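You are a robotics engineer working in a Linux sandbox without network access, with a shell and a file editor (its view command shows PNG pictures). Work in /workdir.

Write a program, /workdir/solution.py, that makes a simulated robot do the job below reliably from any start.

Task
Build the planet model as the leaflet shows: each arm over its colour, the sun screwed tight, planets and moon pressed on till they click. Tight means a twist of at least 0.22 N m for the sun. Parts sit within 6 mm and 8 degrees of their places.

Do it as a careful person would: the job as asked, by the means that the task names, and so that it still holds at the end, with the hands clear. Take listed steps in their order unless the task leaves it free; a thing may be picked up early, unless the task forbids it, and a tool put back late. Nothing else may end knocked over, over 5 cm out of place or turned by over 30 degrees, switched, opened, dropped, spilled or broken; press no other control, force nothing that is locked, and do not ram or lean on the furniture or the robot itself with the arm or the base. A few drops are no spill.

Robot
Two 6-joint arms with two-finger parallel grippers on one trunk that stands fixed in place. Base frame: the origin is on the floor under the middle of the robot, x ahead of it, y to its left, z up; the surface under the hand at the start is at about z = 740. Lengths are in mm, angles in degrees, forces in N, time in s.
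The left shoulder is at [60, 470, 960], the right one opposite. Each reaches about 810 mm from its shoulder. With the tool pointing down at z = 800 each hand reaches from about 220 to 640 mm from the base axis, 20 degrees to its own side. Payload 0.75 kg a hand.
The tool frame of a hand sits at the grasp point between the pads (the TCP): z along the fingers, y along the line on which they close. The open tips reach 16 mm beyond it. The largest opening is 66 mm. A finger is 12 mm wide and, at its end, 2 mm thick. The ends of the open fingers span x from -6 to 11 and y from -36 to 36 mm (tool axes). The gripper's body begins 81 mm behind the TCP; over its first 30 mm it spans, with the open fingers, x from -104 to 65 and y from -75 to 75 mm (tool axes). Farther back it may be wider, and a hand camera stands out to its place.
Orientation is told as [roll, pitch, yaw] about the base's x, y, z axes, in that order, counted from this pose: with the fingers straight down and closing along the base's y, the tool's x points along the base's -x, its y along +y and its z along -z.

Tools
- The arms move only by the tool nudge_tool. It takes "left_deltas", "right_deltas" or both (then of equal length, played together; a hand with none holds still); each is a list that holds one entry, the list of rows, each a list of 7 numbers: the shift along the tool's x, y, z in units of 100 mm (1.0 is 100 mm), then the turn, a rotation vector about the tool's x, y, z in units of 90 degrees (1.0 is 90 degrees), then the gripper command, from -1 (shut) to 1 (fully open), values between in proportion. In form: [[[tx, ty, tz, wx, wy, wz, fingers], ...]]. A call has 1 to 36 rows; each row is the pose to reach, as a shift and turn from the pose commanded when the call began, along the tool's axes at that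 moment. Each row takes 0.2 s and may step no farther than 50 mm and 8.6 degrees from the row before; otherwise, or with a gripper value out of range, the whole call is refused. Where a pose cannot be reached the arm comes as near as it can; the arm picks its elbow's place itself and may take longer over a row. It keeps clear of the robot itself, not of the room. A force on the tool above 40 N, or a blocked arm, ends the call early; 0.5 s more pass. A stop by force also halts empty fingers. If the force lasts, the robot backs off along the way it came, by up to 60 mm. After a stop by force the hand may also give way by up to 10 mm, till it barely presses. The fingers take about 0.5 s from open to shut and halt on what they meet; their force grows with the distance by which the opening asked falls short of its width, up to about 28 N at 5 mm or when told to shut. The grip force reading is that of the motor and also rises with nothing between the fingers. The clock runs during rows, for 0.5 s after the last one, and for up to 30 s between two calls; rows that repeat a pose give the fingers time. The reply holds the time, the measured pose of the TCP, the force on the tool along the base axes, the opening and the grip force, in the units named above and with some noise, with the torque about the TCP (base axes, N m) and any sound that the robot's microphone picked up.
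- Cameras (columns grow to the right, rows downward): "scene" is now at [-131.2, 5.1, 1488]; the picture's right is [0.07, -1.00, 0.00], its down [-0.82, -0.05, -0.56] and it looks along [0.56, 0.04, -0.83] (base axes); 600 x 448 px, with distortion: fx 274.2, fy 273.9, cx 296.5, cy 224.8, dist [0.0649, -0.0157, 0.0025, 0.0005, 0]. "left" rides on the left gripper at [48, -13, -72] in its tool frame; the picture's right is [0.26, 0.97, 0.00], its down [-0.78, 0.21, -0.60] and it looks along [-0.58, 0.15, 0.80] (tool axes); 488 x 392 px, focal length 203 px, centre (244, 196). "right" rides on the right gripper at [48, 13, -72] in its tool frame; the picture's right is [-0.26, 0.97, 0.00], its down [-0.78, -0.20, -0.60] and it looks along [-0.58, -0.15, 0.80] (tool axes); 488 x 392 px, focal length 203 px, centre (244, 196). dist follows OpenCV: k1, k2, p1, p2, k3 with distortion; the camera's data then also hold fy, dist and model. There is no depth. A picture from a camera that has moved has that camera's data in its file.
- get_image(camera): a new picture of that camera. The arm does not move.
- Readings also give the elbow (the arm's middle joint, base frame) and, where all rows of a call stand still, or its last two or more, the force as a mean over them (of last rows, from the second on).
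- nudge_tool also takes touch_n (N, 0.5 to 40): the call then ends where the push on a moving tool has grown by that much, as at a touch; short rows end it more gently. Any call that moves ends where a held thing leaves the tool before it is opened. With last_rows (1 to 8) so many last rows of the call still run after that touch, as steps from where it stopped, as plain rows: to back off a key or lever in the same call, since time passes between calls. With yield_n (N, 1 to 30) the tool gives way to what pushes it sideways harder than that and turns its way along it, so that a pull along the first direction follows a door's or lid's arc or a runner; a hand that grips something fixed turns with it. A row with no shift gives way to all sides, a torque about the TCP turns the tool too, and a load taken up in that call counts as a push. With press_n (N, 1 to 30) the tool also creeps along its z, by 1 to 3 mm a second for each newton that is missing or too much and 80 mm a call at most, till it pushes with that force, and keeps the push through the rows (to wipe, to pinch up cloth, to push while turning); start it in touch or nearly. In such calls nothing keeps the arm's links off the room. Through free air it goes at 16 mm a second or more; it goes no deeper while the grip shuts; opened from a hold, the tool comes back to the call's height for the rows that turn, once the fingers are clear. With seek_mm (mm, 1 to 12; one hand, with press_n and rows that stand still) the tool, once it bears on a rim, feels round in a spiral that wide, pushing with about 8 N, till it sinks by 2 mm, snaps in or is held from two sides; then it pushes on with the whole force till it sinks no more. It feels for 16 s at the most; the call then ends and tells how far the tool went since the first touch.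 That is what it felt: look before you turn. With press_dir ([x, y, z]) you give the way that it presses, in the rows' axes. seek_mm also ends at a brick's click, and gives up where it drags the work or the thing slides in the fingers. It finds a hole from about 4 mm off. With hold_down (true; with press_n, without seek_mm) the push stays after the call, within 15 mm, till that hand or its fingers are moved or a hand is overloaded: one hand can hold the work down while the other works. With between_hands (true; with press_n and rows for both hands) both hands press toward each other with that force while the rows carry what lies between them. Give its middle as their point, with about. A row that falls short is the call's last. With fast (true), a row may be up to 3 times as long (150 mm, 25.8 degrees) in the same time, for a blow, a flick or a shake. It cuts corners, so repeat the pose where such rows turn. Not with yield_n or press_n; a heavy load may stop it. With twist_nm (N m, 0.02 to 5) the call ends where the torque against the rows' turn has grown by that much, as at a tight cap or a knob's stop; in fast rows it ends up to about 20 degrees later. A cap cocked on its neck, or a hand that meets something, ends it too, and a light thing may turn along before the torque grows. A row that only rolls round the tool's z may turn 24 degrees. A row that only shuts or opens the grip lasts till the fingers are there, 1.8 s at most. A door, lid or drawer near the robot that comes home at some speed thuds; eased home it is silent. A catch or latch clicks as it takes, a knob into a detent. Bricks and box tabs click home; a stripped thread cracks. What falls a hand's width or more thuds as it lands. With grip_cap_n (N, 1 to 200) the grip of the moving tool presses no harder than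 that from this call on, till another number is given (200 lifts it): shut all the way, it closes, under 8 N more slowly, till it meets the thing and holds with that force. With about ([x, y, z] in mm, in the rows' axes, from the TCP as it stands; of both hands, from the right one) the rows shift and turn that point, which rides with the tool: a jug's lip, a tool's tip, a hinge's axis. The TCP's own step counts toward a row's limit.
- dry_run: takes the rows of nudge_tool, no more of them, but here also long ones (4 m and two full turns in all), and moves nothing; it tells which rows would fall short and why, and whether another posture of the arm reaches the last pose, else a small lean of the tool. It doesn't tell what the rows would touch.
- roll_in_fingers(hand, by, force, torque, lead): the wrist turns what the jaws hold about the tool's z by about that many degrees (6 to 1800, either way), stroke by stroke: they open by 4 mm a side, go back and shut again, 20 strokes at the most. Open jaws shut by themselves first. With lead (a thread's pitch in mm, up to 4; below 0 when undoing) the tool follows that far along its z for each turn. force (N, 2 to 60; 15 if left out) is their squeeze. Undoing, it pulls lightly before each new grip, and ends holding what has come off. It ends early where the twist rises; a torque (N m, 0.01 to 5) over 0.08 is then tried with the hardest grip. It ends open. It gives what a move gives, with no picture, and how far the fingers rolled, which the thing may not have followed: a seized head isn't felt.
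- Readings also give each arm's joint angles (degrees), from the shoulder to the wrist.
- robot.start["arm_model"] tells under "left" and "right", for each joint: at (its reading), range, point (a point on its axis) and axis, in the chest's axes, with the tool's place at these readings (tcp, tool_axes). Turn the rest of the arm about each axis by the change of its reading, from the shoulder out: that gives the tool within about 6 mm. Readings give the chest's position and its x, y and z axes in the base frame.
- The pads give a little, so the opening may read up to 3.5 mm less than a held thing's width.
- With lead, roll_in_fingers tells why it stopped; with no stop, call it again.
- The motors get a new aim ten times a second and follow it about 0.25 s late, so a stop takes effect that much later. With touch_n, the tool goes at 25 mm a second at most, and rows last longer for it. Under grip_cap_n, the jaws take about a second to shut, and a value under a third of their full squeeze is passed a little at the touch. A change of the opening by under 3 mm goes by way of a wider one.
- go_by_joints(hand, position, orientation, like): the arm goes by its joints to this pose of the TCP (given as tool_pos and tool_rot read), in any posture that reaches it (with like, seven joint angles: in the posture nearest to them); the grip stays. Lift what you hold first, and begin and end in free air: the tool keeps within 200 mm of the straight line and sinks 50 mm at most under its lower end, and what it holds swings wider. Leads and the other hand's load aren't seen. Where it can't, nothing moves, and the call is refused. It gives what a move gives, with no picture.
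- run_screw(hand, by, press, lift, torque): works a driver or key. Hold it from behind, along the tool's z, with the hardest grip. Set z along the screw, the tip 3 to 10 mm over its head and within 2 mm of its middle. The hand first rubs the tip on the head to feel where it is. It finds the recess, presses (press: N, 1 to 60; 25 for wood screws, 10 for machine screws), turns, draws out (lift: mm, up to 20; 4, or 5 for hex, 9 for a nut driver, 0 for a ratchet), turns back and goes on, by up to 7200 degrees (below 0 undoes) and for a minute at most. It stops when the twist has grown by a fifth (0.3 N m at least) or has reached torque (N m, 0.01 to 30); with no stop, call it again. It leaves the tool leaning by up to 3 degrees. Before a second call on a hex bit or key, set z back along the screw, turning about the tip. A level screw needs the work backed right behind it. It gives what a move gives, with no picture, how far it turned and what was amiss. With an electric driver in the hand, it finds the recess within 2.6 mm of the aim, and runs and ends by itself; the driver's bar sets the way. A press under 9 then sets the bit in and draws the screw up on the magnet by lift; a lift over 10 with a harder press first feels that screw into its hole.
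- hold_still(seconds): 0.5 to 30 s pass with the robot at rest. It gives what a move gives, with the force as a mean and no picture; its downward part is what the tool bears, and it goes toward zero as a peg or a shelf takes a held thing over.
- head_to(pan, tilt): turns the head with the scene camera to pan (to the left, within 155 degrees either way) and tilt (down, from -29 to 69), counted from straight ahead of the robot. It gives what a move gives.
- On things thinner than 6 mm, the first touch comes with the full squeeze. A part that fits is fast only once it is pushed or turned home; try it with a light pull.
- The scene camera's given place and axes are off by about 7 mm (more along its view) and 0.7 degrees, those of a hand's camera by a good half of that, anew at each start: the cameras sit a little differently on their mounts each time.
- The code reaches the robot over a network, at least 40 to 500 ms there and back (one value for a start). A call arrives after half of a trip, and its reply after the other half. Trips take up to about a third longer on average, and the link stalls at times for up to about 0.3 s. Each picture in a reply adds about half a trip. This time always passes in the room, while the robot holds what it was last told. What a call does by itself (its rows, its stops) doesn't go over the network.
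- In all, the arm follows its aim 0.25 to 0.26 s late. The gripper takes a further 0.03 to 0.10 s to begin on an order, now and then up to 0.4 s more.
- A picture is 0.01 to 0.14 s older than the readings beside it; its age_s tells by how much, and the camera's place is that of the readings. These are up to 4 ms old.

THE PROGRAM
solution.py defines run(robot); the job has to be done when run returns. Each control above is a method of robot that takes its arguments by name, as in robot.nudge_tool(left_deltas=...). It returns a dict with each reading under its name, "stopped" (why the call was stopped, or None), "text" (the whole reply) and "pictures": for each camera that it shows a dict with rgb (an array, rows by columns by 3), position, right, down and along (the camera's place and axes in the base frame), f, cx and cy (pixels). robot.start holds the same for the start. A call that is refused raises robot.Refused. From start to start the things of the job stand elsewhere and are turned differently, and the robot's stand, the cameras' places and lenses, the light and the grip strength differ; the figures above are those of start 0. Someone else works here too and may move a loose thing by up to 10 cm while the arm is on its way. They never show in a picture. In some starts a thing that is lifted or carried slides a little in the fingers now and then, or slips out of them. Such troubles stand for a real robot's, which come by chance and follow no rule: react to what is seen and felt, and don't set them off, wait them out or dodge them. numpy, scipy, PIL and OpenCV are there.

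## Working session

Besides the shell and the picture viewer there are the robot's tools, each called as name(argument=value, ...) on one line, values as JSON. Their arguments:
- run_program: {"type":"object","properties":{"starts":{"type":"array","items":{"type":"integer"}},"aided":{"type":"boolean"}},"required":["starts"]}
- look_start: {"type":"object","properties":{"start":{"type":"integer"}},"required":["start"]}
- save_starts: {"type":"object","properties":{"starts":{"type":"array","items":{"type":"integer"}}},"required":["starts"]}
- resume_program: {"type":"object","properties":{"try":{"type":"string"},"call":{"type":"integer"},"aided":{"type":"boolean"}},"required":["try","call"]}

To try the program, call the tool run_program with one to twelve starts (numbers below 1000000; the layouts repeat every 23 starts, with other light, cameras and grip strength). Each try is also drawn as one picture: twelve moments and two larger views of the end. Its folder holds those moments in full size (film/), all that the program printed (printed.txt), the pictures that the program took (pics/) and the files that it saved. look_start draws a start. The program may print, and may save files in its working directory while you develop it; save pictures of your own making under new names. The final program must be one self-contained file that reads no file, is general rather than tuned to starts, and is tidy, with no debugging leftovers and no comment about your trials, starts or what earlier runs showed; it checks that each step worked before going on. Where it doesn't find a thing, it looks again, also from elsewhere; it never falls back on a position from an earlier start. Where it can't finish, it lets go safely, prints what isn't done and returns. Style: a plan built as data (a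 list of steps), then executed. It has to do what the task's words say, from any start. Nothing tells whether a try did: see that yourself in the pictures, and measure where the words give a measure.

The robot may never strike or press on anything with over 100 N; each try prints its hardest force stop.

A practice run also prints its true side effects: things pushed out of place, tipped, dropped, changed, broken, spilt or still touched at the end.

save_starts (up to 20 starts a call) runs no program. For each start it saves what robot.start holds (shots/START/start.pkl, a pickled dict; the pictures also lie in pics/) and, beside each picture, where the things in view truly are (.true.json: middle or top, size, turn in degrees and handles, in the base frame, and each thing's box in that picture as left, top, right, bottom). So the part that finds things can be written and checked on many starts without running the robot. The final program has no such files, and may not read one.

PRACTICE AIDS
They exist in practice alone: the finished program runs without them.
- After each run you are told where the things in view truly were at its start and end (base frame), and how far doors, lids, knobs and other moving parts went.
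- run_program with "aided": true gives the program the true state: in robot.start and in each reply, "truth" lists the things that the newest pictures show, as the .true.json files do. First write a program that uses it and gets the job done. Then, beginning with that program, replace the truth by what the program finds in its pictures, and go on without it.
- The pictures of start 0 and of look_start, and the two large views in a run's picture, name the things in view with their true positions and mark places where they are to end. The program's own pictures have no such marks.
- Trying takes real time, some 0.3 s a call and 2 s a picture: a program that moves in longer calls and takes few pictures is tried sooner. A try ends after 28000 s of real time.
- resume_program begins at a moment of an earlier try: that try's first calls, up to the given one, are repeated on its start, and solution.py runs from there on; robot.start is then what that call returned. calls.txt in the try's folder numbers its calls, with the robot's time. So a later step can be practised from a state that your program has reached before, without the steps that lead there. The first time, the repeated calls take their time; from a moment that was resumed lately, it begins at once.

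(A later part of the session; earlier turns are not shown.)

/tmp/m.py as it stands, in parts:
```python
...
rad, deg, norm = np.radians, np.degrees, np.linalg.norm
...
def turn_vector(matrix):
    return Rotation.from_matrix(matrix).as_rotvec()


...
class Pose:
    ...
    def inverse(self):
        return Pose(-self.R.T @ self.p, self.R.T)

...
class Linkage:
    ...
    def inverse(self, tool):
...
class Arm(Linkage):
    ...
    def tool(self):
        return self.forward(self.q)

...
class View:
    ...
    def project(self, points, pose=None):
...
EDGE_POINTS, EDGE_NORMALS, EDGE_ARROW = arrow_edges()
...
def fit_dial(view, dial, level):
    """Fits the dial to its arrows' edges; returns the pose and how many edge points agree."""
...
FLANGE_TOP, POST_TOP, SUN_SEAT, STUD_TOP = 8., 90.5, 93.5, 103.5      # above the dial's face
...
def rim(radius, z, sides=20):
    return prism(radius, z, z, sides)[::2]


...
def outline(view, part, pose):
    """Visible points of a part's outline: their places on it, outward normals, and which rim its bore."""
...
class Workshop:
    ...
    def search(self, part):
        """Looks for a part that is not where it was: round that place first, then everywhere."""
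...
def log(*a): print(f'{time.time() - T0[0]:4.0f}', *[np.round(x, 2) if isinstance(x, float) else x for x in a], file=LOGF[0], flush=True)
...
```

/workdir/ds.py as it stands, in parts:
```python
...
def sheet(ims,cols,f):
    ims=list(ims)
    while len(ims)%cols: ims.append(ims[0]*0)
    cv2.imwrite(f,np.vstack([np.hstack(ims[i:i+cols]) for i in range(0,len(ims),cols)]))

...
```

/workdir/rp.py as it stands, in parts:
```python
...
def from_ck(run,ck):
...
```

```bash
cd /workdir; grep -v "   dip\|twist" runs/029_start49/log.txt | awk '/plan sun/{f=1} f' | cut -c1-200 | head -50; echo; grep -v "   dip\|twist" runs/029_start51/log.txt | awk '/plan sun/{f=1} f' | grep -v "  held" | cut -c1-200 | tail -n +40 | head -90
```

```text
 730 plan sun right 0.5 [ 12.  31. 102.   0.  48.  42.] [60. 42. 56.  1. 82.  6.] lean 0
 741   seen [ 0.2 -0.2  0.9] [0. 0.] 0.84 [err [0.9 0.4 0.3] tilt 0]
 748   grip 50.1 [-0.2  0.   7.1]
 752   held [-0.9  0.7  1.2] [-0.  -0.1  0. ] 0.66 [err [ 0.3  3.2 43.4] tilt 0] mine 1
 762   held [ 0.5  0.4 -0.9] [ 0.  0. -0.] 0.76 [err [ 0.1 -2.3 -0.8] tilt 0] mine 0
 762   dial 64 [0.7 0.3 0. ] -0.03
 776    peck [0. 0.] [ 0.6  0.6 -0.2] [-0.1  0.2 14.8] False [err [-0.3 -3.4 -0.2] tilt 1] mine 1
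 780   held [ 0.4  0.3 -1. ] [-0. -0.  0.] 0.77 [err [-0.2 -3.2  0.3] tilt 2] mine 0
 795    peck [0. 0.] [ 1.4 -0.1  0.7] [ 0.2  1.1 19. ] False [err [ 0.4 -3.   0.6] tilt 2] mine 1
 800   held [ 0.2  0.1 -0.3] [-0.  0.  0.] 0.77 [err [ 0.3 -3.   0.4] tilt 3] mine 0
 812    peck [ 0.5 -0.5] [ 2.2 -0.4  0.9] [ 0.  -2.1 18.9] False [err [ 0.8 -3.9  0.9] tilt 4] mine 1
 817   held [ 0.1  0.1 -0.1] [-0. -0.  0.] 0.79 [err [ 0.2 -3.4 -0.1] tilt 5] mine 0
 837    peck [-0.5  0.8] [1.  0.5 1.2] [ 0.1  0.8 17.8] False [err [ 0.6 -3.7  0.2] tilt 4] mine 1
 842   held [ 0.  0. -0.] [-0. -0.  0.] 0.77 [err [ 0.4 -3.8  0.2] tilt 5] mine 0
 859    peck [-1.  -0.8] [1.9 0.9 1.4] [ 1.3  1.5 18.5] False [err [-0.1 -3.9  0.4] tilt 5] mine 1
 864   held [ 0. -0. -0.] [-0. -0. -0.] 0.77 [err [ 0.8 -3.5  0.3] tilt 5] mine 0
 877    peck [1.  0.8] [1.  0.5 1. ] [3.4 7.2 6.2] False [err [ 1.  -3.7 -0. ] tilt 5] mine 1
 882   held [-0. -0.  0.] [-0. -0.  0.] 0.77 [err [ 0.5 -3.1  0.5] tilt 5] mine 0
 895    peck [ 0.8 -1.2] [2.3 0.2 1.1] [-3.1 -4.8 11.9] False [err [ 0.1 -3.   1.2] tilt 5] mine 1
 899   held [ 0. -0. -0.] [-0. -0.  0.] 0.77 [err [ 0.7 -3.4  0.9] tilt 5] mine 0
 912    peck [-1.2  0.8] [ 1.6 -0.   1.2] [ 0.2  1.6 18.5] False [err [ 0.4 -3.2  0.3] tilt 5] mine 1
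 917   held [ 0.  0. -0.] [-0. -0.  0.] 0.76 [err [ 0.8 -3.6  0.6] tilt 5] mine 0
 929    peck [0.2 1.5] [2.  0.2 1.1] [ 0.  -2.2 12.6] False [err [ 0.3 -3.2  0.2] tilt 5] mine 1
 934   held [-0.  0. -0.] [-0. -0.  0.] 0.79 [err [ 1.3 -3.6  0.8] tilt 6] mine 0
 947    peck [ 1.8 -0.2] [ 2.7 -0.6  0.9] [ 2.1  1.  18.7] False [err [ 0.5 -3.7  1. ] tilt 8] mine 1
 951   held [ 0.   0.  -0.1] [-0. -0.  0.] 0.74 [err [ 0.7 -3.9  0.2] tilt 8] mine 0
 984    peck [-0.8 -1.5] [2.7 0.4 1.3] [ 0.5  0.8 16.8] False [err [ 1.  -4.   0.3] tilt 8] mine 1
 988   held [ 0.  0. -0.] [-0. -0.  0.] 0.77 [err [ 1.1 -3.6  0.7] tilt 8] mine 0
 997    peck [-1.8 -0.2] [2.  0.4 1.7] [-0.7 -2.6 13.1] False [err [ 1.3 -3.8  0.7] tilt 8] mine 1
1003   held [-0.  0.  0.] [-0. -0.  0.] 0.71 [err [ 1.5 -3.8  1. ] tilt 8] mine 0
1015    peck [-0.8  1.8] [2.3 0.2 1.5] [ 2.3  3.4 18.1] False [err [ 0.6 -3.   0.6] tilt 8] mine 1
1020   held [-0.  -0.   0.1] [ 0. -0.  0.] 0.76 [err [ 1.6 -3.6  0.9] tilt 8] mine 0
1030    peck [1.5 1.2] [1.1 1.1 1.6] [2.1 3.2 2.6] False [err [ 0.6 -3.5  0.6] tilt 8] mine 1
1034   held [-0.  -0.1 -0. ] [-0. -0.  0.] 0.76 [err [ 0.7 -4.   0.4] tilt 8] mine 0
1034 TROUBLE the sun does not go on call 364
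1041   held [-0.2 -0.   0.4] [ 0. -0.  0.] 0.79 [err [ 1.3 -3.4  0.3] tilt 9] mine 1
1052   held [-0.4 -0.1  0.3] [-0. -0.  0.] 0.74 [err [-0.6  0.4  0.9] tilt 8] mine 1
1061   down [1.7 2.  2.6] [ 0.4 -0.5 13.3]
1069 plan sun right 0.5 [ -7.  29. 105.   1.  47.  -1.] [60. 42. 56.  1. 82.  6.] lean 0
1075   seen [ 2.6  2.  -0.2] [23.4  1.2] 0.52 [err [ 0.5 -0.2  0.8] tilt 0]
1084   grip 50.3 [-1.4  0.1  5.9]
1090   held [-0.1  0.9  0.8] [-0.  0.  0.] 0.77 [err [ 1.  -0.9  0.4] tilt 2] mine 3
1103   held [ 0.3  0.3 -0.4] [ 0. -0.  0.] 0.7 [err [-0.2 -2.8 -0.5] tilt 1] mine 0
1103   dial 65 [-0.3 -0.1  0. ] 0.04
1118    peck [0. 0.] [0.4 0.4 0.4] [1.5 1.8 1.4] False [err [-0.6 -3.5 -0.6] tilt 2] mine 1
1123   held [ 0.3  0.3 -0.7] [-0. -0.  0.] 0.75 [err [-0.  -3.7  0.6] tilt 2] mine 0
1135    peck [0. 0.] [ 2.3 -0.8  0.7] [ 1.2  2.1 17. ] False [err [ 0.3 -2.8 -0.4] tilt 3] mine 1
1140   held [ 0.1  0.1 -0.3] [-0. -0.  0.] 0.77 [err [ 0.8 -2.8  0.9] tilt 2] mine 0
1153    peck [ 0.5 -0.5] [0.5 0.4 1.2] [-0.7 -1.7 15.3] False [err [ 0.  -2.   0.2] tilt 3] mine 1
1157   held [ 0.1  0.1 -0.1] [-0. -0.  0.] 0.75 [err [ 0.4 -2.3  0.4] tilt 3] mine 0

1583   down [1.5 1.8 1.3] [ 1.2  1.4 16.1]
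1590 plan sun right 0.6 [ 52.  25. 112.   0.  43.  30.] [58. 41. 57.  0. 82. -6.] lean 0
1597   seen [-0.2  0.2  0.1] [51.8  0.3] 0.53 [err [  2.    0.9 -50.1] tilt 2]
1602   grip 50.4 [ 0.6 -0.5  7.8]
1619   dial 69 [0.4 0.5 0. ] -0.04
1641    peck [0. 0.] [ 1.3 -0.9  0.4] [ 1.   1.1 17.8] False [err [4.3 0.1 0.4] tilt 0] mine 0
1657    peck [0. 0.] [ 0.5 -0.1  0.7] [ 1.2  0.7 18.6] False [err [3.6 1.  0.7] tilt 0] mine 1
1674    peck [ 0.5 -0.5] [ 0.7 -0.3  0.8] [ 0.   0.2 18.6] False [err [4.3 0.3 0.8] tilt 0] mine 1
1690    peck [-0.5  0.8] [0.3 0.5 0.7] [ 0.7 -1.  15.3] False [err [3.8 0.3 0.7] tilt 0] mine 1
1706    peck [-1.  -0.8] [ 1.4 -0.6  0.6] [ 0.8 -0.1 17.1] False [err [4.5 0.7 0.6] tilt 0] mine 1
1721    peck [1.  0.8] [ 1.4 -0.3  0.8] [ 1.4  1.9 18.8] False [err [4.5 0.5 0.9] tilt 1] mine 1
1743    peck [ 0.8 -1.2] [0.5 0.8 0.7] [ 0.   1.7 16.6] False [err [4.3 0.6 0.7] tilt 1] mine 1
1762    peck [-1.2  0.8] [0.6 0.6 0.7] [ 0.5  2.1 18.1] False [err [ 4.4  0.4 -0.3] tilt 1] mine 1
1780    peck [0.2 1.5] [1.7 0.4 0.5] [ 0.   1.4 17.8] False [err [4.  0.9 0.5] tilt 1] mine 0
1801    peck [ 1.8 -0.2] [1.2 0.4 0.7] [ 0.6  0.9 17.5] False [err [ 4.   1.2 -0.3] tilt 1] mine 1
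1817    peck [-0.8 -1.5] [1.3 0.5 0.8] [ 1.9  2.1 18.2] False [err [ 4.6  2.  -0.1] tilt 1] mine 1
1836    peck [-1.8 -0.2] [ 1.5 -0.2  0.8] [ 0.2  1.2 19. ] False [err [3.8 1.6 0.8] tilt 1] mine 1
1855    peck [-0.8  1.8] [0.9 0.2 0.7] [-0.5  0.3 16.1] False [err [ 4.2  1.  -0.3] tilt 1] mine 1
1875    peck [1.5 1.2] [ 1.3 -0.7  0.7] [ 0.4  0.7 18.7] False [err [ 3.9  1.6 -0.3] tilt 2] mine 1
1879 TROUBLE the sun does not go on call 605
1902   down [1.4 2.1 1.5] [ 0.2  1.8 13.8]
1908 plan sun right 0.6 [ 52.  25. 113.   1.  43.  30.] [58. 42. 57.  0. 82. -5.] lean 0
1914   seen [ 1.   1.3 -0.1] [52.1  0.4] 0.5 [err [  0.7   3.  -50.1] tilt 3]
1920   grip 50.0 [ 0.2 -1.3  8. ]
1933   dial 66 [0.1 0.4 0. ] -0.02
1947    peck [0. 0.] [-0.3  0.4  0.5] [-1.9 -2.7 14.1] False [err [3.7 0.4 0.6] tilt 1] mine 1
1962    peck [0. 0.] [ 1.1 -0.4  0.8] [-0.1 -1.2 15.6] False [err [4.1 0.7 0.8] tilt 1] mine 1
1978    peck [ 0.5 -0.5] [ 0.9 -0.   0.6] [ 0.7  0.6 16.8] False [err [3.4 1.6 0.6] tilt 1] mine 1
1994    peck [-0.5  0.8] [ 1.3 -0.   0.7] [-0.6 -0.8 17.2] False [err [3.9 0.8 0.7] tilt 1] mine 1
2014    peck [-1.  -0.8] [1.5 0.  0.6] [-0.1 -1.8 14.9] False [err [3.6 1.3 0.6] tilt 1] mine 1
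2029    peck [1.  0.8] [ 3.  -0.1 -4. ] [ 2.6  3.  14.6] False [err [ 4.1  0.7 -0. ] tilt 0] mine 1
2045   stroke 240 0.05 [ 0.7  2.1 12.1] 50.0 [err [ 0.  0. -5.] tilt 0]
2081   stroke 481 0.05 [ 1.7  0.4 14.2] 50.3 [err [ 0.  0. -4.] tilt 0]
2120   stroke 721 0.04 [ 2.2 -0.9 12. ] 50.4 [err [ 0.  0. -4.] tilt 0]
2150   stroke 961 0.05 [1.7 0.1 9.9] 50.4 [err [ 0.  0. -3.] tilt 0]
2183   stroke 1202 0.05 [ 1.7 -0.6  7.5] 50.5 [err [ 0.  0. -2.] tilt 0]
2221   stroke 1442 0.07 [ 1.4 -0.   9.8] 50.2 [err [ 0.  0. -2.] tilt 0]
2299   stroke 1682 0.05 [ 2.  -1.3  8. ] 50.6 [err [ 0.  0. -1.] tilt 0]
2380   stroke 1923 0.05 [0.9 0.9 8.9] 50.4 [err [0. 0. 0.] tilt 0]
2472   stroke 2163 0.07 [ 1.3 -0.2  4.5] 50.3 [err [0. 0. 0.] tilt 0]
2511   stroke 2201 0.43 [0.  1.1 4.7] 50.6 [err [0. 0. 0.] tilt 0]
2520   after [-0.4 -0.4  0.8] [-0.  0. -0.] 0.82 [err [0. 0. 0.] tilt 0]
2520 CHECKPOINT step 10 call 776
2520 plan green planet right 1.6 [ 43.  32. 107.   4.  35. -19.] [54. 26. 85. -0. 62.  6.] lean 8
2529   seen [-0.4 -0.2  0. ] [-76.    0.1] 0.67 [err [ 0.1  1.1 -1.2] tilt 0]
2535   grip 18.1 [ 2.3 -0.   8.3]
2546   dial 78 [-1.3 -0.6  0. ] 0.59
2549   dial 77 [0.  0.3 0. ] 0.05
2549   pin [ 0.1 -1.2  0.2] 0.27 [yaw -0.4]
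2561    peck [0. 0.] [ 0.3 -0.2 -5.6] [0.5 0.3 1.7] False [err [ 1.5  0.  -2.1] tilt 0] mine 0
2563    push 3 [ 0.4 -1.  -1.1] [ 0.2 -0.6  0.7] 18.1 [err [ 1.5  0.2 -1.6] tilt 0] mine 1
2565    push 6 [ 0.4 -0.8 -2.2] [3.3 4.6 5.9] 18.1 [err [ 1.6 -0.6 -1.7] tilt 0] mine 1
2573   after [-0.2  0.3 -1.9] [ 0.  0. -0.] 0.65 [err [1.2 0.2 0.5] tilt 0]
2573 CHECKPOINT step 11 call 801
2573 plan grey planet right 7.1 [  45.   30.  140. -124.   37.  -12.] [ 76.  48.  56. -46.  78.  98.] lean 45
2584   seen [ 0.1 -0.3  0.1] [-99.1  89.9] 0.73 [err [-2.  -0.3 -0. ] tilt 78]
2590   grip 13.2 [ 2.2 -0.1 12.6]
2608   dial 0 [ 4.  -2.  -0.1] -20.0
2611   dial 0 [ 2.   0.  -0.1] -20.0
2611   pin [ 0.4 -1.9  0.2] 0.42 [yaw 0.6]
2628    peck [0. 0.] [ 0.1  0.1 -2. ] [-0.5 -2.6  7.4] False [err [-0.9  0.4 -1. ] tilt 11] mine 1
2640    peck [0. 0.] [-0.6  0.8 -2.2] [-1.5  1.1  7.1] False [err [-0.6  0.2 -1.2] tilt 11] mine 0
2656    peck [ 0.5 -0.5] [ 0.2  1.3 -2.4] [-1.7  3.6  9.9] False [err [-0.3  0.2 -1.4] tilt 10] mine 1
2670    peck [-0.5  0.8] [-1.1 -0.3 -7. ] [-0.7 -0.1  1.8] False [err [-0.7  0.8 -1.1] tilt 9] mine 0
2674    push 3 [-1.6  0.6 -1.7] [-1.4 -7.9  4.6] 13.2 [err [-0.7  1.  -0.8] tilt 9] mine 1
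2676    push 6 [-1.7  0.8 -1.9] [-2.2 -6.4  9.9] 13.2 [err [-0.7  0.2 -1. ] tilt 9] mine 1
2682    push 0 [-0.7  2.6  2.6] [-1.2 -6.2 -0.7] 12.9 [err [-1.7  1.   1.5] tilt 9] mine 0
2686    push 5 [-1.1  2.3  0.5] [0.9 1.1 6.3] 12.9 [err [-1.2  0.6  1.4] tilt 9] mine 1
2689    push 8 [-1.1  2.3  0.4] [-0.7 -6.4 10.2] 12.9 [err [-1.2  0.7  1.3] tilt 9] mine 1
2698    push 0 [-0.3  4.2  5.8] [-1.2 -1.5  0.7] 0.0 [err [-4.4  2.6  6. ] tilt 24] mine 1
2701    push 6 [-1.7  4.8  5.1] [-2.2 -2.6  7.3] 0.0 [err [-4.8  3.1  5.2] tilt 21] mine 1
2705    push 10 [-6.4  7.   3.3] [-4.2 -3.8 11.7] 0.0 [err [-7.5  4.4  4.3] tilt 18] mine 1
2711    push 0 [-4.6  9.5  9.3] [-0.8 -1.6 -0.7] 0.1 [err [-4.7  9.9  8.2] tilt 0] mine 0
2713    push 12 [-10.3   5.9 -18.3] [-2.2 -8.1 -0.3] 0.1 [err [-11.4   6.3 -19.5] tilt 0] mine 4
2713 TROUBLE the grey planet does not snap on call 850
2805 TROUBLE the grey planet is not to be found call 900
2868 missed orange planet [err [ 4.   0.1 -1.1] tilt 0]
2879 TROUBLE the grey planet is not to be found call 938
2892 missed orange planet [err [ 4.   0.1 -1.1] tilt 0]
2902 found orange planet [ 481.3 -436.5  765.8] [0. 0.] 0.72 [err [ 3.7 -0.2 -2.2] tilt 0]
2968 TROUBLE the grey planet is not to be found call 988
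2978 real 2978 {'nudge_tool': 2679, 'head_to': 2, 'get_image': 227} calls 993
```

```bash
cd /workdir && for s in 49 51 56 64; do echo "== $s"; grep "plan .* arm\|plan brass\|plan sun\| peck\|calibrated\|  dial" runs/029_start$s/log.txt | awk '/plan/{printf "\n%s %s %s %s: ", $3,$4,$5,$NF; n=0; next} /calibrated/{print; next} /dial/{printf "(d%s) ", $3; next} {n++; if(n<=2){match($0,/\[err \[[^]]*\] tilt [0-9]*/); printf "%s ", substr($0,RSTART+5,RLENGTH-5)} else printf "."}' | head -16 | cut -c1-150; echo; done; cat ds.py
```

```text
== 49
 155 calibrated 18 [0.2 0.2 0.2 0.1 0.1 0. ] [449.1  25.3 760.5] 68.95
(d134) (d137)  336 calibrated 32 [0.2 0.2 0.2 0.2 0.1 0. ] [329.4  -2.9 760.6] 68.5

yellow arm left 8: (d112) [ 1.7 -0.3 10.1] tilt 4 
orange arm left 0: (d116) [-1.   1.1  4.1] tilt 1 
red arm left 0: (d102) [ 0.6 -1.3  0.6] tilt 1 
blue arm left 0: (d81) [-0.  -1.7  4.5] tilt 2 
green arm left 0: (d78) [ 0.5 -0.5  0.8] tilt 0 
grey arm left 23: (d51) [ 0.3 -1.2  0.7] tilt 1 
brass collar left 30: (d56) [ 0.5 -1.4  0.4] tilt 2 
sun right 0.5 0: (d64) [-0.3 -3.4 -0.2] tilt 1 [ 0.4 -3.   0.6] tilt 2 ............
sun right 0.5 0: (d65) [-0.6 -3.5 -0.6] tilt 2 [ 0.3 -2.8 -0.4] tilt 3 ............
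sun right 0.5 0: (d59) [-1.  -2.6 -1. ] tilt 1 [ 0.2 -2.6 -0.3] tilt 1 ............
sun right 0.5 0: (d63) [-0.9 -2.6 -0.8] tilt 2 [ 0.3 -2.8 -0.3] tilt 2 ............

== 51
 154 calibrated 18 [0.3 0.3 0.4 0.1 0.1 0.1] [525.7  20.1 760.5] -86.45
(d92) (d94)  427 calibrated 32 [0.3 0.3 0.3 0.2 0.2 0. ] [340.9 -12.3 760.6] -86.1

yellow arm left 8: (d131) [ 2.   1.3 -0.2] tilt 0 
orange arm left 0: (d109) [1.8 1.3 0.4] tilt 1 
red arm left 0: 
red arm left 0: (d95) [1.  0.8 0.1] tilt 1 
blue arm left 0: (d90) [2.5 3.7 8.9] tilt 5 
green arm left 0: (d76) [ 1.3  1.9 -0.9] tilt 0 
grey arm left 0: (d72) [ 0.9  1.  -0.5] tilt 1 
brass collar left 0: (d73) [ 1.7  1.1 -0.7] tilt 2 
sun right 1.1 0: (d65) [4.1 1.6 0.1] tilt 1 [4.6 1.8 0.6] tilt 1 ............
sun right 0.6 0: (d69) [3.9 0.4 0.3] tilt 1 [4.6 0.8 0.7] tilt 1 ............
sun right 0.6 0: (d69) [4.3 0.1 0.4] tilt 0 [3.6 1.  0.7] tilt 0 ............
sun right 0.6 0: (d66) [3.7 0.4 0.6] tilt 1 [4.1 0.7 0.8] tilt 1 ....(d78) (d77) .(d0) (d0) ....

== 56
 156 calibrated 16 [0.3 0.2 0.3 0.1 0.1 0.1] [536.2 -52.  760.5] -83.45

orange arm right 0: (d83) (d87)  374 calibrated 30 [0.2 0.2 0.2 0.1 0.1 0.1] [321.5 -20.4 760.7] -82.82

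yellow arm left 8: (d130) [-0.1 -1.3 -0.1] tilt 0 
orange arm right 0: (d86) [ 0.1 -1.4  2.2] tilt 1 
red arm left 0: (d105) [-0.5 -0.1  0.5] tilt 0 
blue arm left 30: 
blue arm left 0: (d91) [-0.4 -0.  -0.3] tilt 1 
green arm left 0: (d100) [ 0.6 -0.2 -0.2] tilt 1 
grey arm left 0: (d76) [ 0.3 -1.   1. ] tilt 2 
brass collar left 4: (d83) [ 0.3  0.5 -0.8] tilt 0 
sun right 0.5 0: (d57)   .(d79) (d88) .(d0) (d0) .(d0) (d0) .(d77) (d71) ..(d66) (d48) .(d0) (d0) ...(d14) (d43) .

== 64
 150 calibrated 18 [0.3 0.2 0.3 0.1 0.1 0. ] [628.3  66.9 760.5] -83.03
(d0) (d0)  446 calibrated 32 [0.2 0.2 0.2 0.1 0.1 0. ] [331.8 -11.1 760.6] -83.18

yellow arm left 8: (d122) [ 0.1  0.4 -0.1] tilt 0 
orange arm left 8: (d117) [0.1 3.2 0.2] tilt 1 
red arm left 0: (d99) [ 0.7  1.2 -0.1] tilt 1 
blue arm left 0: (d86) [-0.1  1.6  0.3] tilt 1 
green arm left 0: (d93) [ 0.4  0.5 -0.9] tilt 1 
grey arm left 0: (d60) [ 1.5  1.2 -0.2] tilt 1 
brass collar left 8: (d72) [ 0.9 -0.5 -0.7] tilt 1 
sun right 0.5 0: (d67) [2.9 2.6 0.6] tilt 1 [3.  3.2 0.7] tilt 1 ............
sun right 0.5 0: (d62) [2.2 2.6 0.3] tilt 8 [ 1.9  2.6 -0.1] tilt 8 ............
sun right 0.5 0: (d64) [2.5 2.6 0.4] tilt 2 [2.3 3.9 0.4] tilt 2 ............
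sun right 0.5 0: (d64) [2.3 3.1 0.5] tilt 2 [2.3 3.2 0.5] tilt 2 ............(d75) (d80) .(d40) (d49) ...

# cached calibrated datasets
import sys,time,pickle,os;sys.path[:0]=['/tmp','dev'];import m;from m import *;from replay import *
np.set_printoptions(precision=2,suppress=True,linewidth=200)
RUNS=['012_start3','012_start10','012_start18','014_start24','014_start29','014_start34','014_start42']
def data(run):
    L=load(run)
    class Rb: start=L[0][2]
    arms={s:Arm(Rb,s) for s in('left','right')};T={};V=[]
    for n,kw,r in L[1:]:
        if isinstance(r,str): continue
        for k,t in things(r).items(): T.setdefault(k,t)
        if n=='nudge_tool':
            for a in arms.values(): a.reply=r
        for c,pic in r['pictures'].items():
            if c=='scene': scene=View(pic)
            else: a=arms[c];V.append(View(pic,a,a.nominal.inverse(read_camera(pic)@a.given_mount.inverse())))
    t=T['star dial'];dial=Pose([*t['centre'][:2],760.5],rot_z(rad(t['yaw'])));f=f'/workdir/v/cal_{run}.pkl'
    if not os.path.exists(f):
        S=[]
        for v in V[:34]:
            d,sc=spot_dial(v,dial.p,70,dial.yaw+rad([-12,-8,-4,0,4,8,12]));d,k=fit_dial(v,d,False)
            if k>100:S.append((v,v.pose.inverse()@d,0))
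        (d,),g=calibrate(list(arms.values()),S,[dial])
        pickle.dump(([(a.offset,a.mount.p,a.mount.R,a.base.p,a.base.R) for a in arms.values()],d.p,d.R),open(f,'wb'))
    A,p,R=pickle.load(open(f,'rb'));d=Pose(p,R)
    for a,(o,mp,mR,bp,bR) in zip(arms.values(),A): a.offset=o;a.mount=Pose(mp,mR);a.base=Pose(bp,bR)
    for v in V:v.locate()
    return scene,V,d,T,arms,d.p-dial.p
def crop(v,centre,size_mm,out=240,draw=()):
    "view re-aimed at a point, with world z up"
    z=unit(centre-v.pose.p);x=unit(np.cross(z,EZ));y=np.cross(z,x)
    g=(np.mgrid[:out,:out][::-1].transpose(1,2,0)/out-.5)*size_mm
    im=v.colours(v.project(centre+g[...,:1]*x+g[...,1:]*y),cv2.INTER_CUBIC).clip(0,255).astype('u1')[...,::-1].copy()
    D=norm(centre-v.pose.p)
    for pts in draw:
        r=pts-v.pose.p;uv=(np.c_[r@x,r@y]/(r@z)[:,None]*D/size_mm+.5)*out
        cv2.polylines(im,[(cv2.convexHull(uv.astype('f4'))*16).astype('i4')],True,(255,255,0),1,cv2.LINE_AA,4)
    return im
def sheet(ims,cols,f):
    ims=list(ims)
    while len(ims)%cols: ims.append(ims[0]*0)
    cv2.imwrite(f,np.vstack([np.hstack(ims[i:i+cols]) for i in range(0,len(ims),cols)]))

def shown(v,part,pose,size=None,out=200,label=''):
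    c=pose(np.array([0,0,6.]) if part.kind in('arm','collar') else np.zeros(3));size=size or part.radius*2+25
    im=crop(v,c,size,out);z=unit(c-v.pose.p);x=unit(np.cross(z,EZ));y=np.cross(z,x);D=norm(c-v.pose.p)
    o=outline(v,part,pose)
    if len(o[0]):
        r=pose(o[0])-v.pose.p;uv=(np.c_[r@x,r@y]/(r@z)[:,None]*D/size+.5)*out
        for u in uv: cv2.circle(im,tuple((u*8).astype(int).tolist()),6,(255,255,0),-1,cv2.LINE_AA,3)
    cv2.putText(im,label,(2,12),0,.4,(255,255,255),1,cv2.LINE_AA);return im
```

```bash
cd /workdir && cat > t27.py <<'E'
from rp import *
import re
ims=[]
for run in ('029_start49','029_start51','029_start64','029_start56'):
    txt=open(f'runs/{run}/log.txt').read();ck=int(re.search(r'step 9 call (\d+)',txt)[1])
    b,V,L=from_ck(run,ck)
    ks=sorted(V)[:6];print(run,ks,[round(V[k].width) for k in ks],[ (V[k].tool.p-b.dial.p).round() for k in ks])
    k=[k for k in ks if norm((V[k].tool.p-b.dial.p)[:2])<20][0];v=V[k]
    d,c=fit_dial(v,b.dial,True);d6,c6=fit_dial(v,b.dial,False)
    print(' level',d.p-b.dial.p,c,'free',d6.p-b.dial.p,deg(turn_vector(d6.R@b.dial.R.T)),c6,'force',L[k-1][2]['right_ft_force'],'q',deg(v.read+v.arm.offset).round(),'offs',deg(v.arm.offset))
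    im=cv2.resize(v.raw[...,::-1],None,fx=2,fy=2,interpolation=cv2.INTER_CUBIC)
    ch=d@b.dial.inverse()
    pts=[d(EDGE_POINTS)]+[ (ch@p.pose)(outline(v,p,ch@p.pose)[0]) for p in b.parts.values() if p.fitted]+[d(rim(4,STUD_TOP))]
    for u in v.project(np.vstack(pts)): cv2.circle(im,tuple((((u+.5)*2-.5)*8).astype(int).tolist()),6,(255,255,0),-1,cv2.LINE_AA,3)
    ims.append(im[40:740,140:860])
sheet(ims,2,'v/a.png')
E
python3 t27.py
```

```text
029_start49 [286, 289, 295, 298, 303, 308] [66, 66, 50, 50, 50, 50] [array([ 195., -361.,   93.]), array([ 142., -383.,   51.]), array([ 144., -382.,   73.]), array([  2.,   4., 189.]), array([  1.,   4., 162.]), array([  1.,   5., 166.])]
 level [0.71 0.28 0.  ] 64 free [0.75 0.31 0.2 ] [ 0.01 -0.16 -0.02] 64 force [-1.2, -4.0, -0.8] q [  60.   43.   46.   -1.   92. -120.] offs [-1.28  0.48  0.36  4.35 -0.56 -1.4 ]
029_start51 [355, 358, 364, 367, 372, 378] [66, 66, 50, 50, 50, 50] [array([ 242., -276.,  100.]), array([ 263., -224.,   59.]), array([ 265., -226.,   77.]), array([ -4.,  -1., 185.]), array([ -3.,  -0., 167.]), array([ -4.,  -1., 163.])]
 level [ 0.47 -0.38  0.  ] 65 free [ 0.46 -0.38 -0.04] [-0.69  0.3   0.09] 64 force [1.4, 1.2, -2.0] q [  59.   40.   52.   -0.   89. -120.] offs [-0.59  0.45  0.19  3.21 -1.48  0.44]
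029_start64 [346, 349, 355, 357, 362, 366] [66, 66, 51, 51, 51, 51] [array([ 122., -232.,   99.]), array([ 143., -282.,   57.]), array([ 144., -288.,   81.]), array([ -0.,  -3., 186.]), array([ -3.,  -4., 165.]), array([ -2.,  -4., 166.])]
 level [0.04 0.12 0.  ] 67 free [0.04 0.12 0.01] [-0.21 -0.65  0.  ] 67 force [-4.7, -7.3, -2.4] q [  60.   38.   54.   -1.   89. -120.] offs [ 0.74  0.02 -0.22 -2.86  0.44 -0.04]
029_start56 [327, 330, 336, 339, 344, 350] [66, 66, 50, 50, 50, 50] [array([ 302., -510.,  107.]), array([ 286., -475.,   47.]), array([ 284., -475.,   61.]), array([  2.,   2., 180.]), array([  3.,   5., 164.]), array([  4.,   1., 161.])]
 level [-0.18  0.55  0.  ] 57 free [-0.1   0.5   0.75] [-0.56 -0.27  0.16] 56 force [4.4, 7.2, -2.2] q [  61.   37.   58.   -2.   86. -119.] offs [-2.34  0.14 -0.28  5.98  1.54 -0.81]
```

View /workdir/v/a.png

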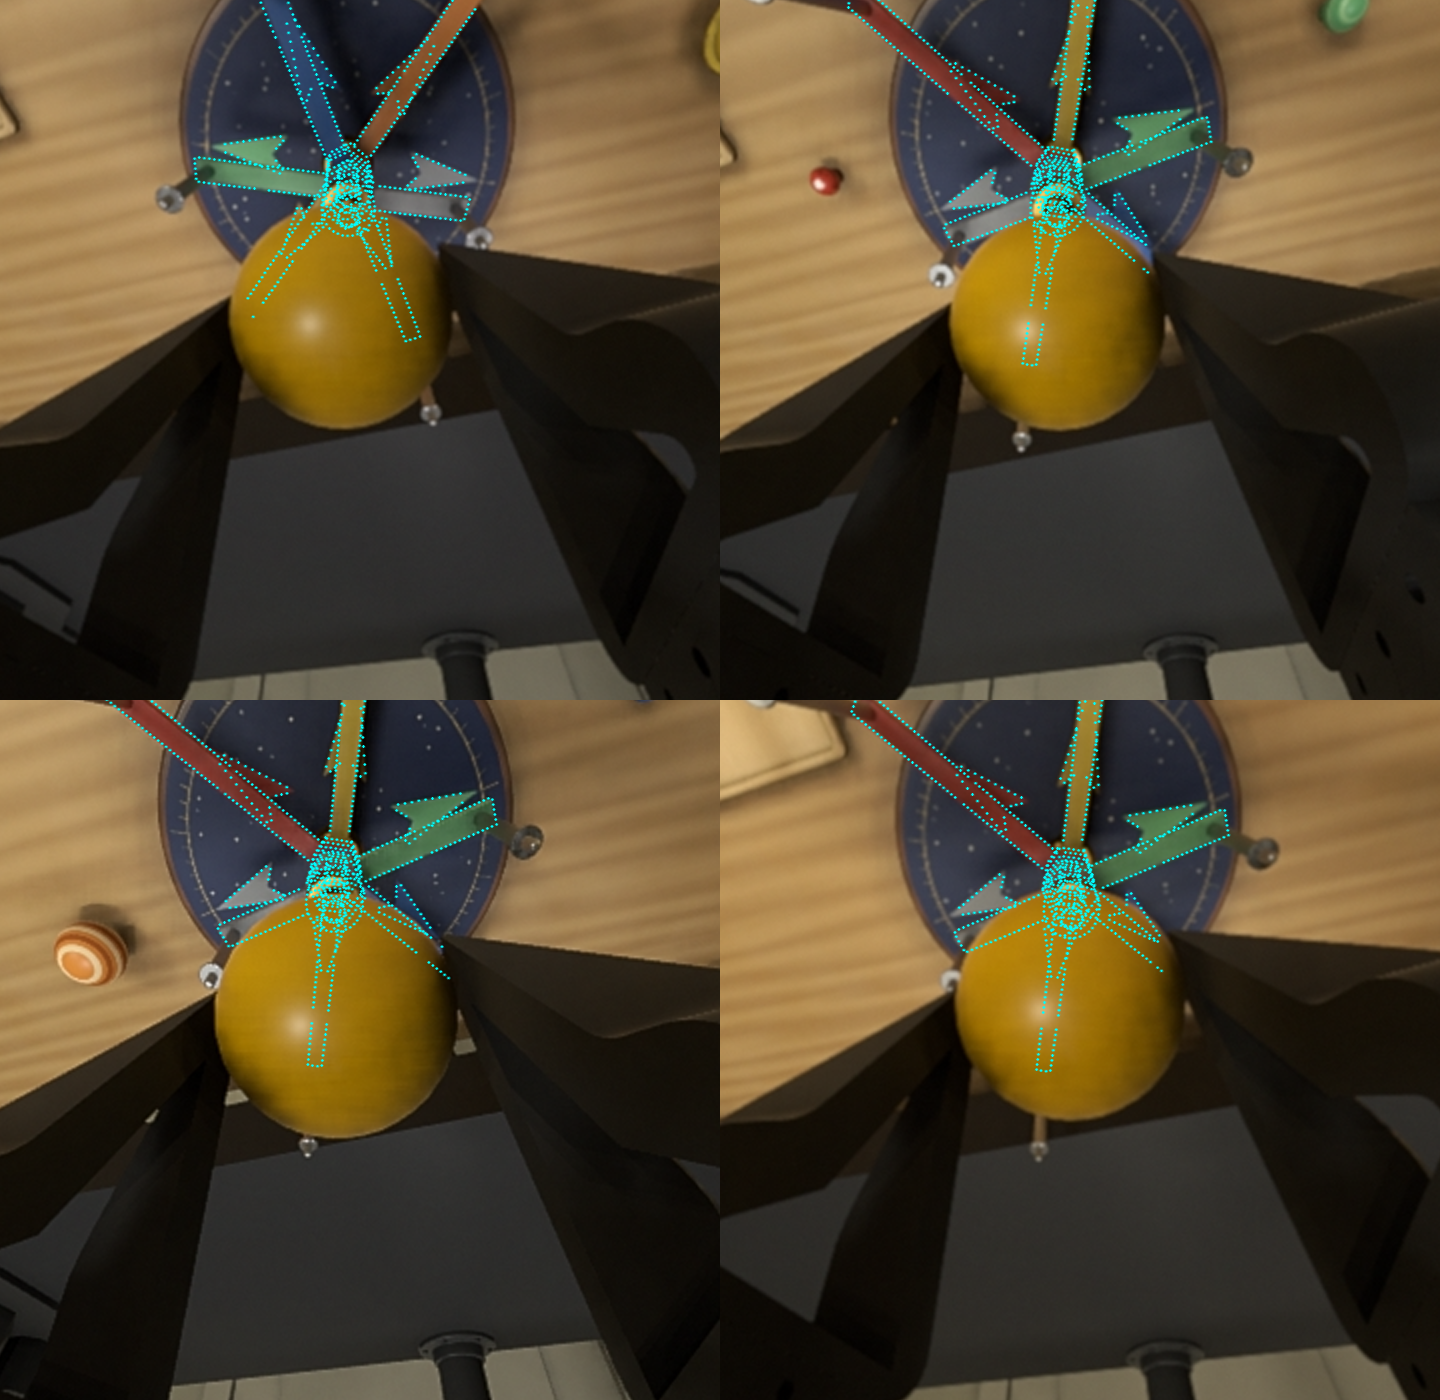

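```bash
cd /workdir && for s in 56 64; do echo "== $s"; grep -v "   dip\|twist\|  dial\|CHECK" runs/029_start$s/log.txt | awk '/plan green planet/{f=1} f' | cut -c1-135 | grep -v "  held" | head -100; done
```

```text
== 56
1486 plan green planet right 2.5 [ 34.  15. 142. -29.  32. 135.] [56. 19. 98. -2. 49.  4.] lean 15
1500   seen [-0.4 -1.  -1.2] [0. 0.] 0.88 [err [-3.1 -0.6 -1.4] tilt 0]
1504   grip 17.9 [1.8 0.  8.8]
1520   pin [-0.1 -0.5  0. ] 0.31 [yaw 0.2]
1536    peck [0. 0.] [ 0.   1.5 -4.3] [1.2 3.5 2.8] False [err [-0.2  2.  -1.2] tilt 0] mine 0
1539    push 3 [-0.6  1.3  1.8] [2.8 4.6 2.7] 17.9 [err [-0.8  1.8 -1.1] tilt 0] mine 0
1543    push 6 [-1.   0.8 -1. ] [3.9 5.3 3.9] 17.9 [err [-0.2  2.3 -1.9] tilt 3] mine 0
1552    push 0 [-1.3  1.1 -0.9] [ 0.2  1.1 -0.1] 18.1 [err [-1.6  0.6 -1.8] tilt 3] mine 0
1556    push 5 [-1.8  0.7 -1.9] [3.8 5.4 7. ] 18.1 [err [-1.   0.2 -0.8] tilt 3] mine 1
1566   after [ 0.3 -0.3 -0.9] [-0. -0. -0.] 0.7 [err [-0.2  0.5  0.1] tilt 0]
1566 plan grey planet right 1.4 [30. 50. 70. -6. 46. 19.] [ 60.  37.  66.   9.  65. -40.] lean 15
1577   seen [-1.3 -0.6 -0.2] [0. 0.] 0.79 [err [-2.2 -1.2 -0.4] tilt 0]
1585   grip 13.1 [ 3.  -0.2 11.5]
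1604   pin [-0.6 -1.3  0. ] 0.28 [yaw 0.3]
1626    peck [0. 0.] [-0.4  0.9 -5.2] [0.  4.1 2.1] False [err [-1.7  1.5 -0.2] tilt 0] mine 0
1630    push 3 [-0.5  0.6  0.1] [1.4 6.3 2.5] 13.1 [err [-1.7  1.2 -0.9] tilt 0] mine 0
1634    push 6 [-0.5  0.7 -0.8] [-0.6  2.2  8.9] 13.1 [err [-0.8  1.3 -0.8] tilt 1] mine 0
1644   after [ 0.7  0.  -0. ] [-0. -0.  0.] 0.6 [err [-0.3  0.6 -1. ] tilt 0]
1644 plan white moon right 3.8 [ 38.  62.  48. -17.  86. -46.] [ 85.  37.  82. -42.  95. 132.] lean 52
1655   seen [-1.   0.1 -0.8] [92.7 70.3] 0.85 [err [-1.3  2.2  2.1] tilt 82]
1665   grip 11.0 [ 2.1  0.1 14.3]
1683   pin [ 0.3 -0.2  0. ] 0.4 [yaw -0.1]
1703    peck [0. 0.] [ 0.2 -1.1 -5.9] [ 0.6 -1.3  2.8] False [err [-0.6  0.6  0.9] tilt 13] mine 1
1706    push 3 [ 0.5 -1.5  1. ] [-0.6  2.4  6.4] 11.0 [err [-0.3  0.4  0.7] tilt 13] mine 1
1710    push 6 [ 0.8 -1.7  0.8] [-1.2  4.   9.7] 11.0 [err [-1.   0.2  0.5] tilt 12] mine 1
1719    push 0 [ 0.8 -1.5  1.4] [-1.8  0.8  0.1] 11.1 [err [ 1.  -0.6 -0. ] tilt 0] mine 1
1722    push 5 [ 0.5 -1.6 -0.1] [-1.2  3.6  8.8] 11.1 [err [ 0.7 -0.7 -0.5] tilt 0] mine 1
1733   after [-0.  -0.  -0.3] [-0.  0. -0.] 0.7 [err [ 0.2  0.9 -0.4] tilt 0]
1733 plan blue planet right 1.3 [ 21.  64.  42.   4.  52. -11.] [ 70.  13. 109. -19.  41.  45.] lean 23
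1746   seen [ 0.1  0.4 -1. ] [0. 0.] 0.78 [err [-1.5 -2.4 -1.6] tilt 0]
1759   grip 19.1 [ 2.9 -0.2  9. ]
1778   pin [-1.8 -0.7 -0.2] 0.29 [yaw 0.2]
1791    peck [0. 0.] [ 0.6  1.5 -2.6] [1.  3.3 3.8] False [err [ 1.   3.  -0.6] tilt 0] mine 0
1807    peck [0. 0.] [ 0.4  1.4 -3.2] [2.6 6.6 3.3] False [err [ 0.8  1.9 -1.2] tilt 1] mine 0
1812    push 3 [0.2 1.5 3.2] [2.  4.1 2.8] 19.1 [err [ 0.7  1.9 -0.8] tilt 1] mine 0
1816    push 6 [0.1 0.8 0.5] [2.2 6.7 3.2] 19.1 [err [-0.5  1.3 -0.5] tilt 3] mine 0
1825    push 0 [ 0.3 -0.3 -0.1] [0.8 4.2 1.3] 19.1 [err [-1.3  0.1 -0.1] tilt 7] mine 0
1828    push 5 [ 0.2 -1.1 -0.9] [ 2.5  7.5 11.9] 19.1 [err [-1.3  0.3  0.1] tilt 7] mine 0
1833    push 8 [ 0.2 -1.3 -1. ] [ 1.7  9.1 14.5] 19.1 [err [-1.4  0.2  0.1] tilt 7] mine 0
1843    push 0 [ 0.4 -1.6 -0.8] [ 0.8  0.9 -0.6] 19.1 [err [-2.2 -0.2 -1.7] tilt 9] mine 1
1847    push 6 [-0.3 -2.3 -1.7] [0.9 3.9 7.3] 19.1 [err [-1.8  0.2 -1.6] tilt 10] mine 1
1851    push 10 [-0.3 -2.4 -1.9] [ 2.7  7.4 14.9] 19.1 [err [-1.9  0.1 -0.9] tilt 9] mine 1
1858    push 0 [-0.5 -3.  -1.8] [0.5 1.6 1.7] 19.1 [err [-3.  -0.6 -3.7] tilt 13] mine 1
1862    push 12 [-1.1 -4.2 -3.8] [ 3.3  6.9 11.1] 19.1 [err [-2.7 -1.8 -3.7] tilt 13] mine 1
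1862 TROUBLE the blue planet does not snap on call 605
1887   down [2.1 0.7 0.8] [-0.4 -0.2  1.7]
1894 plan blue planet right 1.6 [41. 37. 96. -7. 41. 36.] [66. 19. 97. -5. 58. 31.] lean 8
1903   seen [-2.1  0.6 -0.1] [70.2  0.6] 0.7 [err [-3.1 -1.1 -0.5] tilt 0]
1906   grip 18.9 [1.6 0.3 7. ]
1921   pin [-0.9 -0.7  0.2] 0.38 [yaw 0.6]
1939    peck [0. 0.] [ 0.7  1.  -6.3] [1.1 1.2 3.7] False [err [ 0.8  1.8 -1.4] tilt 1] mine 0
1943    push 3 [ 0.4  0.7 -1.3] [-0.9  4.7  4. ] 18.9 [err [ 0.5  1.5 -2.4] tilt 1] mine 0
1948    push 6 [ 0.5  1.2 -2.3] [ 1.8  5.8 15.8] 18.9 [err [-0.4  2.  -2.4] tilt 1] mine 0
1959   after [0.1 0.  1.1] [-0. -0.  0.] 0.41 [err [-0.9  0.8 -0.1] tilt 0]
1959 plan yellow planet right 1.1 [-17.  29. 110.  22.  36. -79.] [ 43.  36.  68.   2.  61. -12.] lean 15
1969   seen [ 0.5 -0.9 -1.4] [0. 0.] 0.7 [err [-4.3 -1.1 -3.1] tilt 0]
1984   grip 38.4 [2.8 0.4 9.5]
2002   pin [-0. -0.  0.] 0.54 [yaw 0.1]
2018    peck [0. 0.] [ 3.1  2.1 -1.7] [ 4.5  4.9 11.2] False [err [-0.6 -0.4 -1.6] tilt 4] mine 1
2038    peck [0. 0.] [ 0.3  0.8 -1.5] [ 2.1  1.3 10.6] False [err [-0.5  1.2 -1.4] tilt 5] mine 0
2056    peck [ 0.5 -0.5] [ 0.3 -2.  -6.8] [1.6 0.1 3.1] False [err [-1.   0.8 -1.7] tilt 4] mine 0
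2059    push 3 [ 0.4 -2.9 -1.5] [-3.8 -3.3  5.3] 38.4 [err [-0.4  0.4 -1.4] tilt 4] mine 1
2063    push 6 [-0.1 -3.8 -1.9] [-2.7 -3.4  8.5] 38.4 [err [-0.9  0.6 -1.8] tilt 2] mine 1
2069    push 0 [ 0.6 -3.2 -0.3] [-0.5  0.4  0.7] 0.2 [err [ 90.8 183.1 134.9] tilt 122] mine 1
2070    push 5 [-0.3 -6.6 -9.3] [0.3 0.4 2. ] 0.2 [err [ 89.9 179.8 125.9] tilt 122] mine 2
2071    push 8 [ -1.4 -11.6 -22.9] [ 0.6 -0.1  0.9] 0.2 [err [ 88.9 174.7 112.3] tilt 122] mine 4
2075    push 0 [  0.8 -11.9 -18.3] [-4.8 -3.8 -1.7] 0.1 [err [ 91.  174.5 116.9] tilt 122] mine 4
2076    push 6 [ -0.7 -15.5 -28.1] [ 0.6 -0.3  1.7] 0.1 [err [ 89.5 170.8 107.1] tilt 122] mine 5
2077    push 10 [ -3.8 -21.6 -44. ] [0.  0.4 1.6] 0.1 [err [ 86.4 164.7  91.2] tilt 122] mine 8
2082    push 0 [ -2.3 -21.2 -41.6] [-3.2 -1.8 -1. ] 0.2 [err [ 88.  165.1  93.6] tilt 122] mine 8
2083    push 12 [ -7.7 -27.  -60.6] [-0.1  0.1  2.5] 0.2 [err [ 82.5 159.3  74.7] tilt 122] mine 10
2083 TROUBLE the yellow planet does not snap on call 688
2092 missed yellow planet [err [ 83.1 158.9   7.9] tilt 122]
2099 missed yellow planet [err [ 83.1 158.9   7.9] tilt 122]
2101 missed yellow planet [err [ 83.1 158.9   7.9] tilt 122]
2104 missed yellow planet [err [ 83.1 158.9   7.9] tilt 122]
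2106 missed yellow planet [err [ 83.1 158.9   7.9] tilt 122]
2171 found yellow planet [ 376.1 -264.7  758.1] [-111.2   65.2] 0.67 [err [-1.7  0.9  1. ] tilt 122]
2171 plan yellow planet right 3.7 [ 19.  25. 134.  94.  26.  40.] [ 42.  28.  86.   9.  37. -18.] lean 30
2184   seen [ 0.9  2.1 -0.8] [-103.8   94.4] 0.8 [err [-0.8  3.   0.3] tilt 122]
2185 plan yellow planet right 2.9 [ 42.  52.  77. -15.  91. -16.] [  27.   56.   45.   50.   92. -105.] lean 52
2201   seen [-0.5 -0.5  0.2] [-124.4   97. ] 0.77 [err [-1.3  2.5  0.5] tilt 122]
2210   grip 0.0 [ 2.6 -0.5 12.1]
2216 plan yellow planet right 3.0 [ 43.  53.  75. -17.  93. -21.] [  27.   56.   45.   50.   92. -105.] lean 52
2219 missed yellow planet [err [25.7 90.5  0.5] tilt 122]
2219   seen [0. 0. 0.] [-124.4   97. ] 0.0 [err [25.7 90.5  0.5] tilt 122]
2222 missed yellow planet [err [25.7 90.5  0.5] tilt 122]
2228 missed yellow planet [err [25.7 90.5  0.5] tilt 122]
2231 missed yellow planet [err [25.7 90.5  0.5] tilt 122]
2234 missed yellow planet [err [25.7 90.5  0.5] tilt 122]
2238 found yellow planet [ 344.8 -352.5  758.7] [-31.4  99.2] 0.84 [err [-5.9  1.2  1.7] tilt 122]
2238 plan yellow planet right 4.0 [ 49.  29. 130. -59.  50. -49.] [  26.   58.   44.   57.   94. -107.] lean 60
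2249   seen [ 0.1  0.1 -2. ] [18.2 90.6] 0.73 [err [-5.9  1.3 -0.4] tilt 122]
2262   grip 38.2 [ 1.5 -0.6 10.1]
2282   pin [-1.   0.9  0. ] 0.16 [yaw -0.2]
2317    peck [0. 0.] [ 1.3 -0.8 -7.9] [-1.5 -0.8  1.6] False [err [-2.5 -0.5  0.4] tilt 38] mine 0
2320    push 3 [ 1.5 -1.3 -2.2] [-2.4 -1.4  6.8] 38.2 [err [-2.2 -0.9  0.2] tilt 38] mine 0
2324    push 6 [ 1.7 -1.4 -2.3] [-3.4 -0.7  9.1] 38.2 [err [-3.1 -1.   0.1] tilt 38] mine 0
2329    push 0 [ 4.3 -0.7  4.8] [3.3 2.3 0.2] 0.0 [err [-87.4  -5.3 140.4] tilt 122] mine 0
2330    push 5 [ 4.2 -4.  -7.9] [-8.5 -4.8  0.4] 0.0 [err [-87.5 -10.6 127.7] tilt 122] mine 2
== 64
2645 plan green planet right 1.6 [ 22.  27. 116. -25.  34.  88.] [55. 20. 95. -1. 50.  4.] lean 15
2658   seen [ 0.7  0.1 -0.8] [0. 0.] 0.88 [err [-3.2 -0.  -1.2] tilt 0]
2671   grip 18.4 [ 2.4 -0.   8.7]
2686   pin [-0.1 -0.7  0. ] 0.39 [yaw -0.3]
2701    peck [0. 0.] [ 0.3 -0.4 -5.8] [2.2 2.5 1.9] False [err [-0.4  0.2  0.3] tilt 2] mine 0
2704    push 3 [ 0.3 -0.6 -0.1] [1.5 3.2 3.5] 18.3 [err [-0.3  0.  -0. ] tilt 2] mine 0
2713   after [-0.1  0.1 -0.6] [-0.  0.  0.] 0.72 [err [-0.6  0.6  0.1] tilt 0]
2713 plan grey planet right 2.2 [ 8. 60. 51. -4. 47. 11.] [ 70.  44.  54. -23.  78.  81.] lean 23
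2722   seen [0.6 0.5 0.3] [0. 0.] 0.75 [err [-1.3 -0.2 -0.4] tilt 0]
2736   grip 13.2 [ 1.7 -0.  11.7]
2754   pin [-0.2 -1.4  0. ] 0.45 [yaw 0.7]
2770    peck [0. 0.] [ 0.3  2.  -2.6] [-1.1 -1.2  6.4] False [err [-6.1  1.6  5. ] tilt 4] mine 1
2783    peck [0. 0.] [ 0.8  1.1 -2.8] [ 1.7  6.2 11.8] False [err [-5.7  1.6  4.8] tilt 4] mine 0
2795    peck [ 0.5 -0.5] [ 0.5  1.1 -3.1] [ 0.3  5.4 11.1] False [err [-5.4  1.1  4.5] tilt 4] mine 0
2798    push 3 [0.9 0.3 4. ] [-2.1 -4.3  4.2] 13.2 [err [-5.5  1.8  4.6] tilt 4] mine 0
2801    push 6 [ 0.4 -0.1  4.2] [1.2 0.  8.6] 13.2 [err [-6.   1.5  4.8] tilt 4] mine 1
2807    push 0 [ 0.7 -1.1  2.7] [-0.8 -4.5 -0.8] 0.1 [err [-126.8  -46.5  146.5] tilt 78] mine 1
2810    push 5 [-0.3 -4.1 -3.9] [ 0.2 -1.6  5.2] 0.1 [err [-127.8  -49.6  139.9] tilt 78] mine 1
2814    push 8 [-0.8 -3.6 -5.3] [ 3.1 10.6 14.7] 0.1 [err [-128.3  -49.   138.4] tilt 78] mine 1
2825    push 0 [-0.2 -3.3 -3.7] [1.1 4.7 1.2] 0.1 [err [-127.7  -44.7  140.1] tilt 78] mine 1
2826    push 6 [ -3.   -6.2 -13.8] [ 0.  -2.1  2.7] 0.1 [err [-130.5  -47.7  130. ] tilt 78] mine 2
2829    push 10 [ -7.6  -5.3 -20.7] [-0.8  2.2  9.3] 0.1 [err [-135.   -47.8  123.1] tilt 78] mine 3
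2856    push 0 [-10.2  -4.9 -21.3] [-0.8 -5.3 -0.4] 0.2 [err [-137.7  -46.4  122.4] tilt 78] mine 3
2860    push 12 [-19.9  -8.3 -39.5] [-0.4  4.1  3.6] 0.2 [err [-147.3  -49.7  104.3] tilt 78] mine 5
2860 TROUBLE the grey planet does not snap on call 886
2879 missed orange planet [err [ 2.   1.9 -6.3] tilt 0]
2894 found grey planet [449.2  83.2 749.1] [-161.3   70.3] 0.86 [err [-3.   0.9  1.1] tilt 78]
2903 missed orange planet [err [ 2.   1.9 -6.3] tilt 0]
2912 found orange planet [320.2 154.8 765.3] [0. 0.] 0.68 [err [ 1.   2.5 -2.8] tilt 0]
2912 TROUBLE the grey planet is out of reach call 915
2920 TROUBLE the grey planet is out of reach call 919
2927 TROUBLE the grey planet is out of reach call 923
2936 real 2936 {'nudge_tool': 2682, 'head_to': 2, 'get_image': 185} calls 928
```

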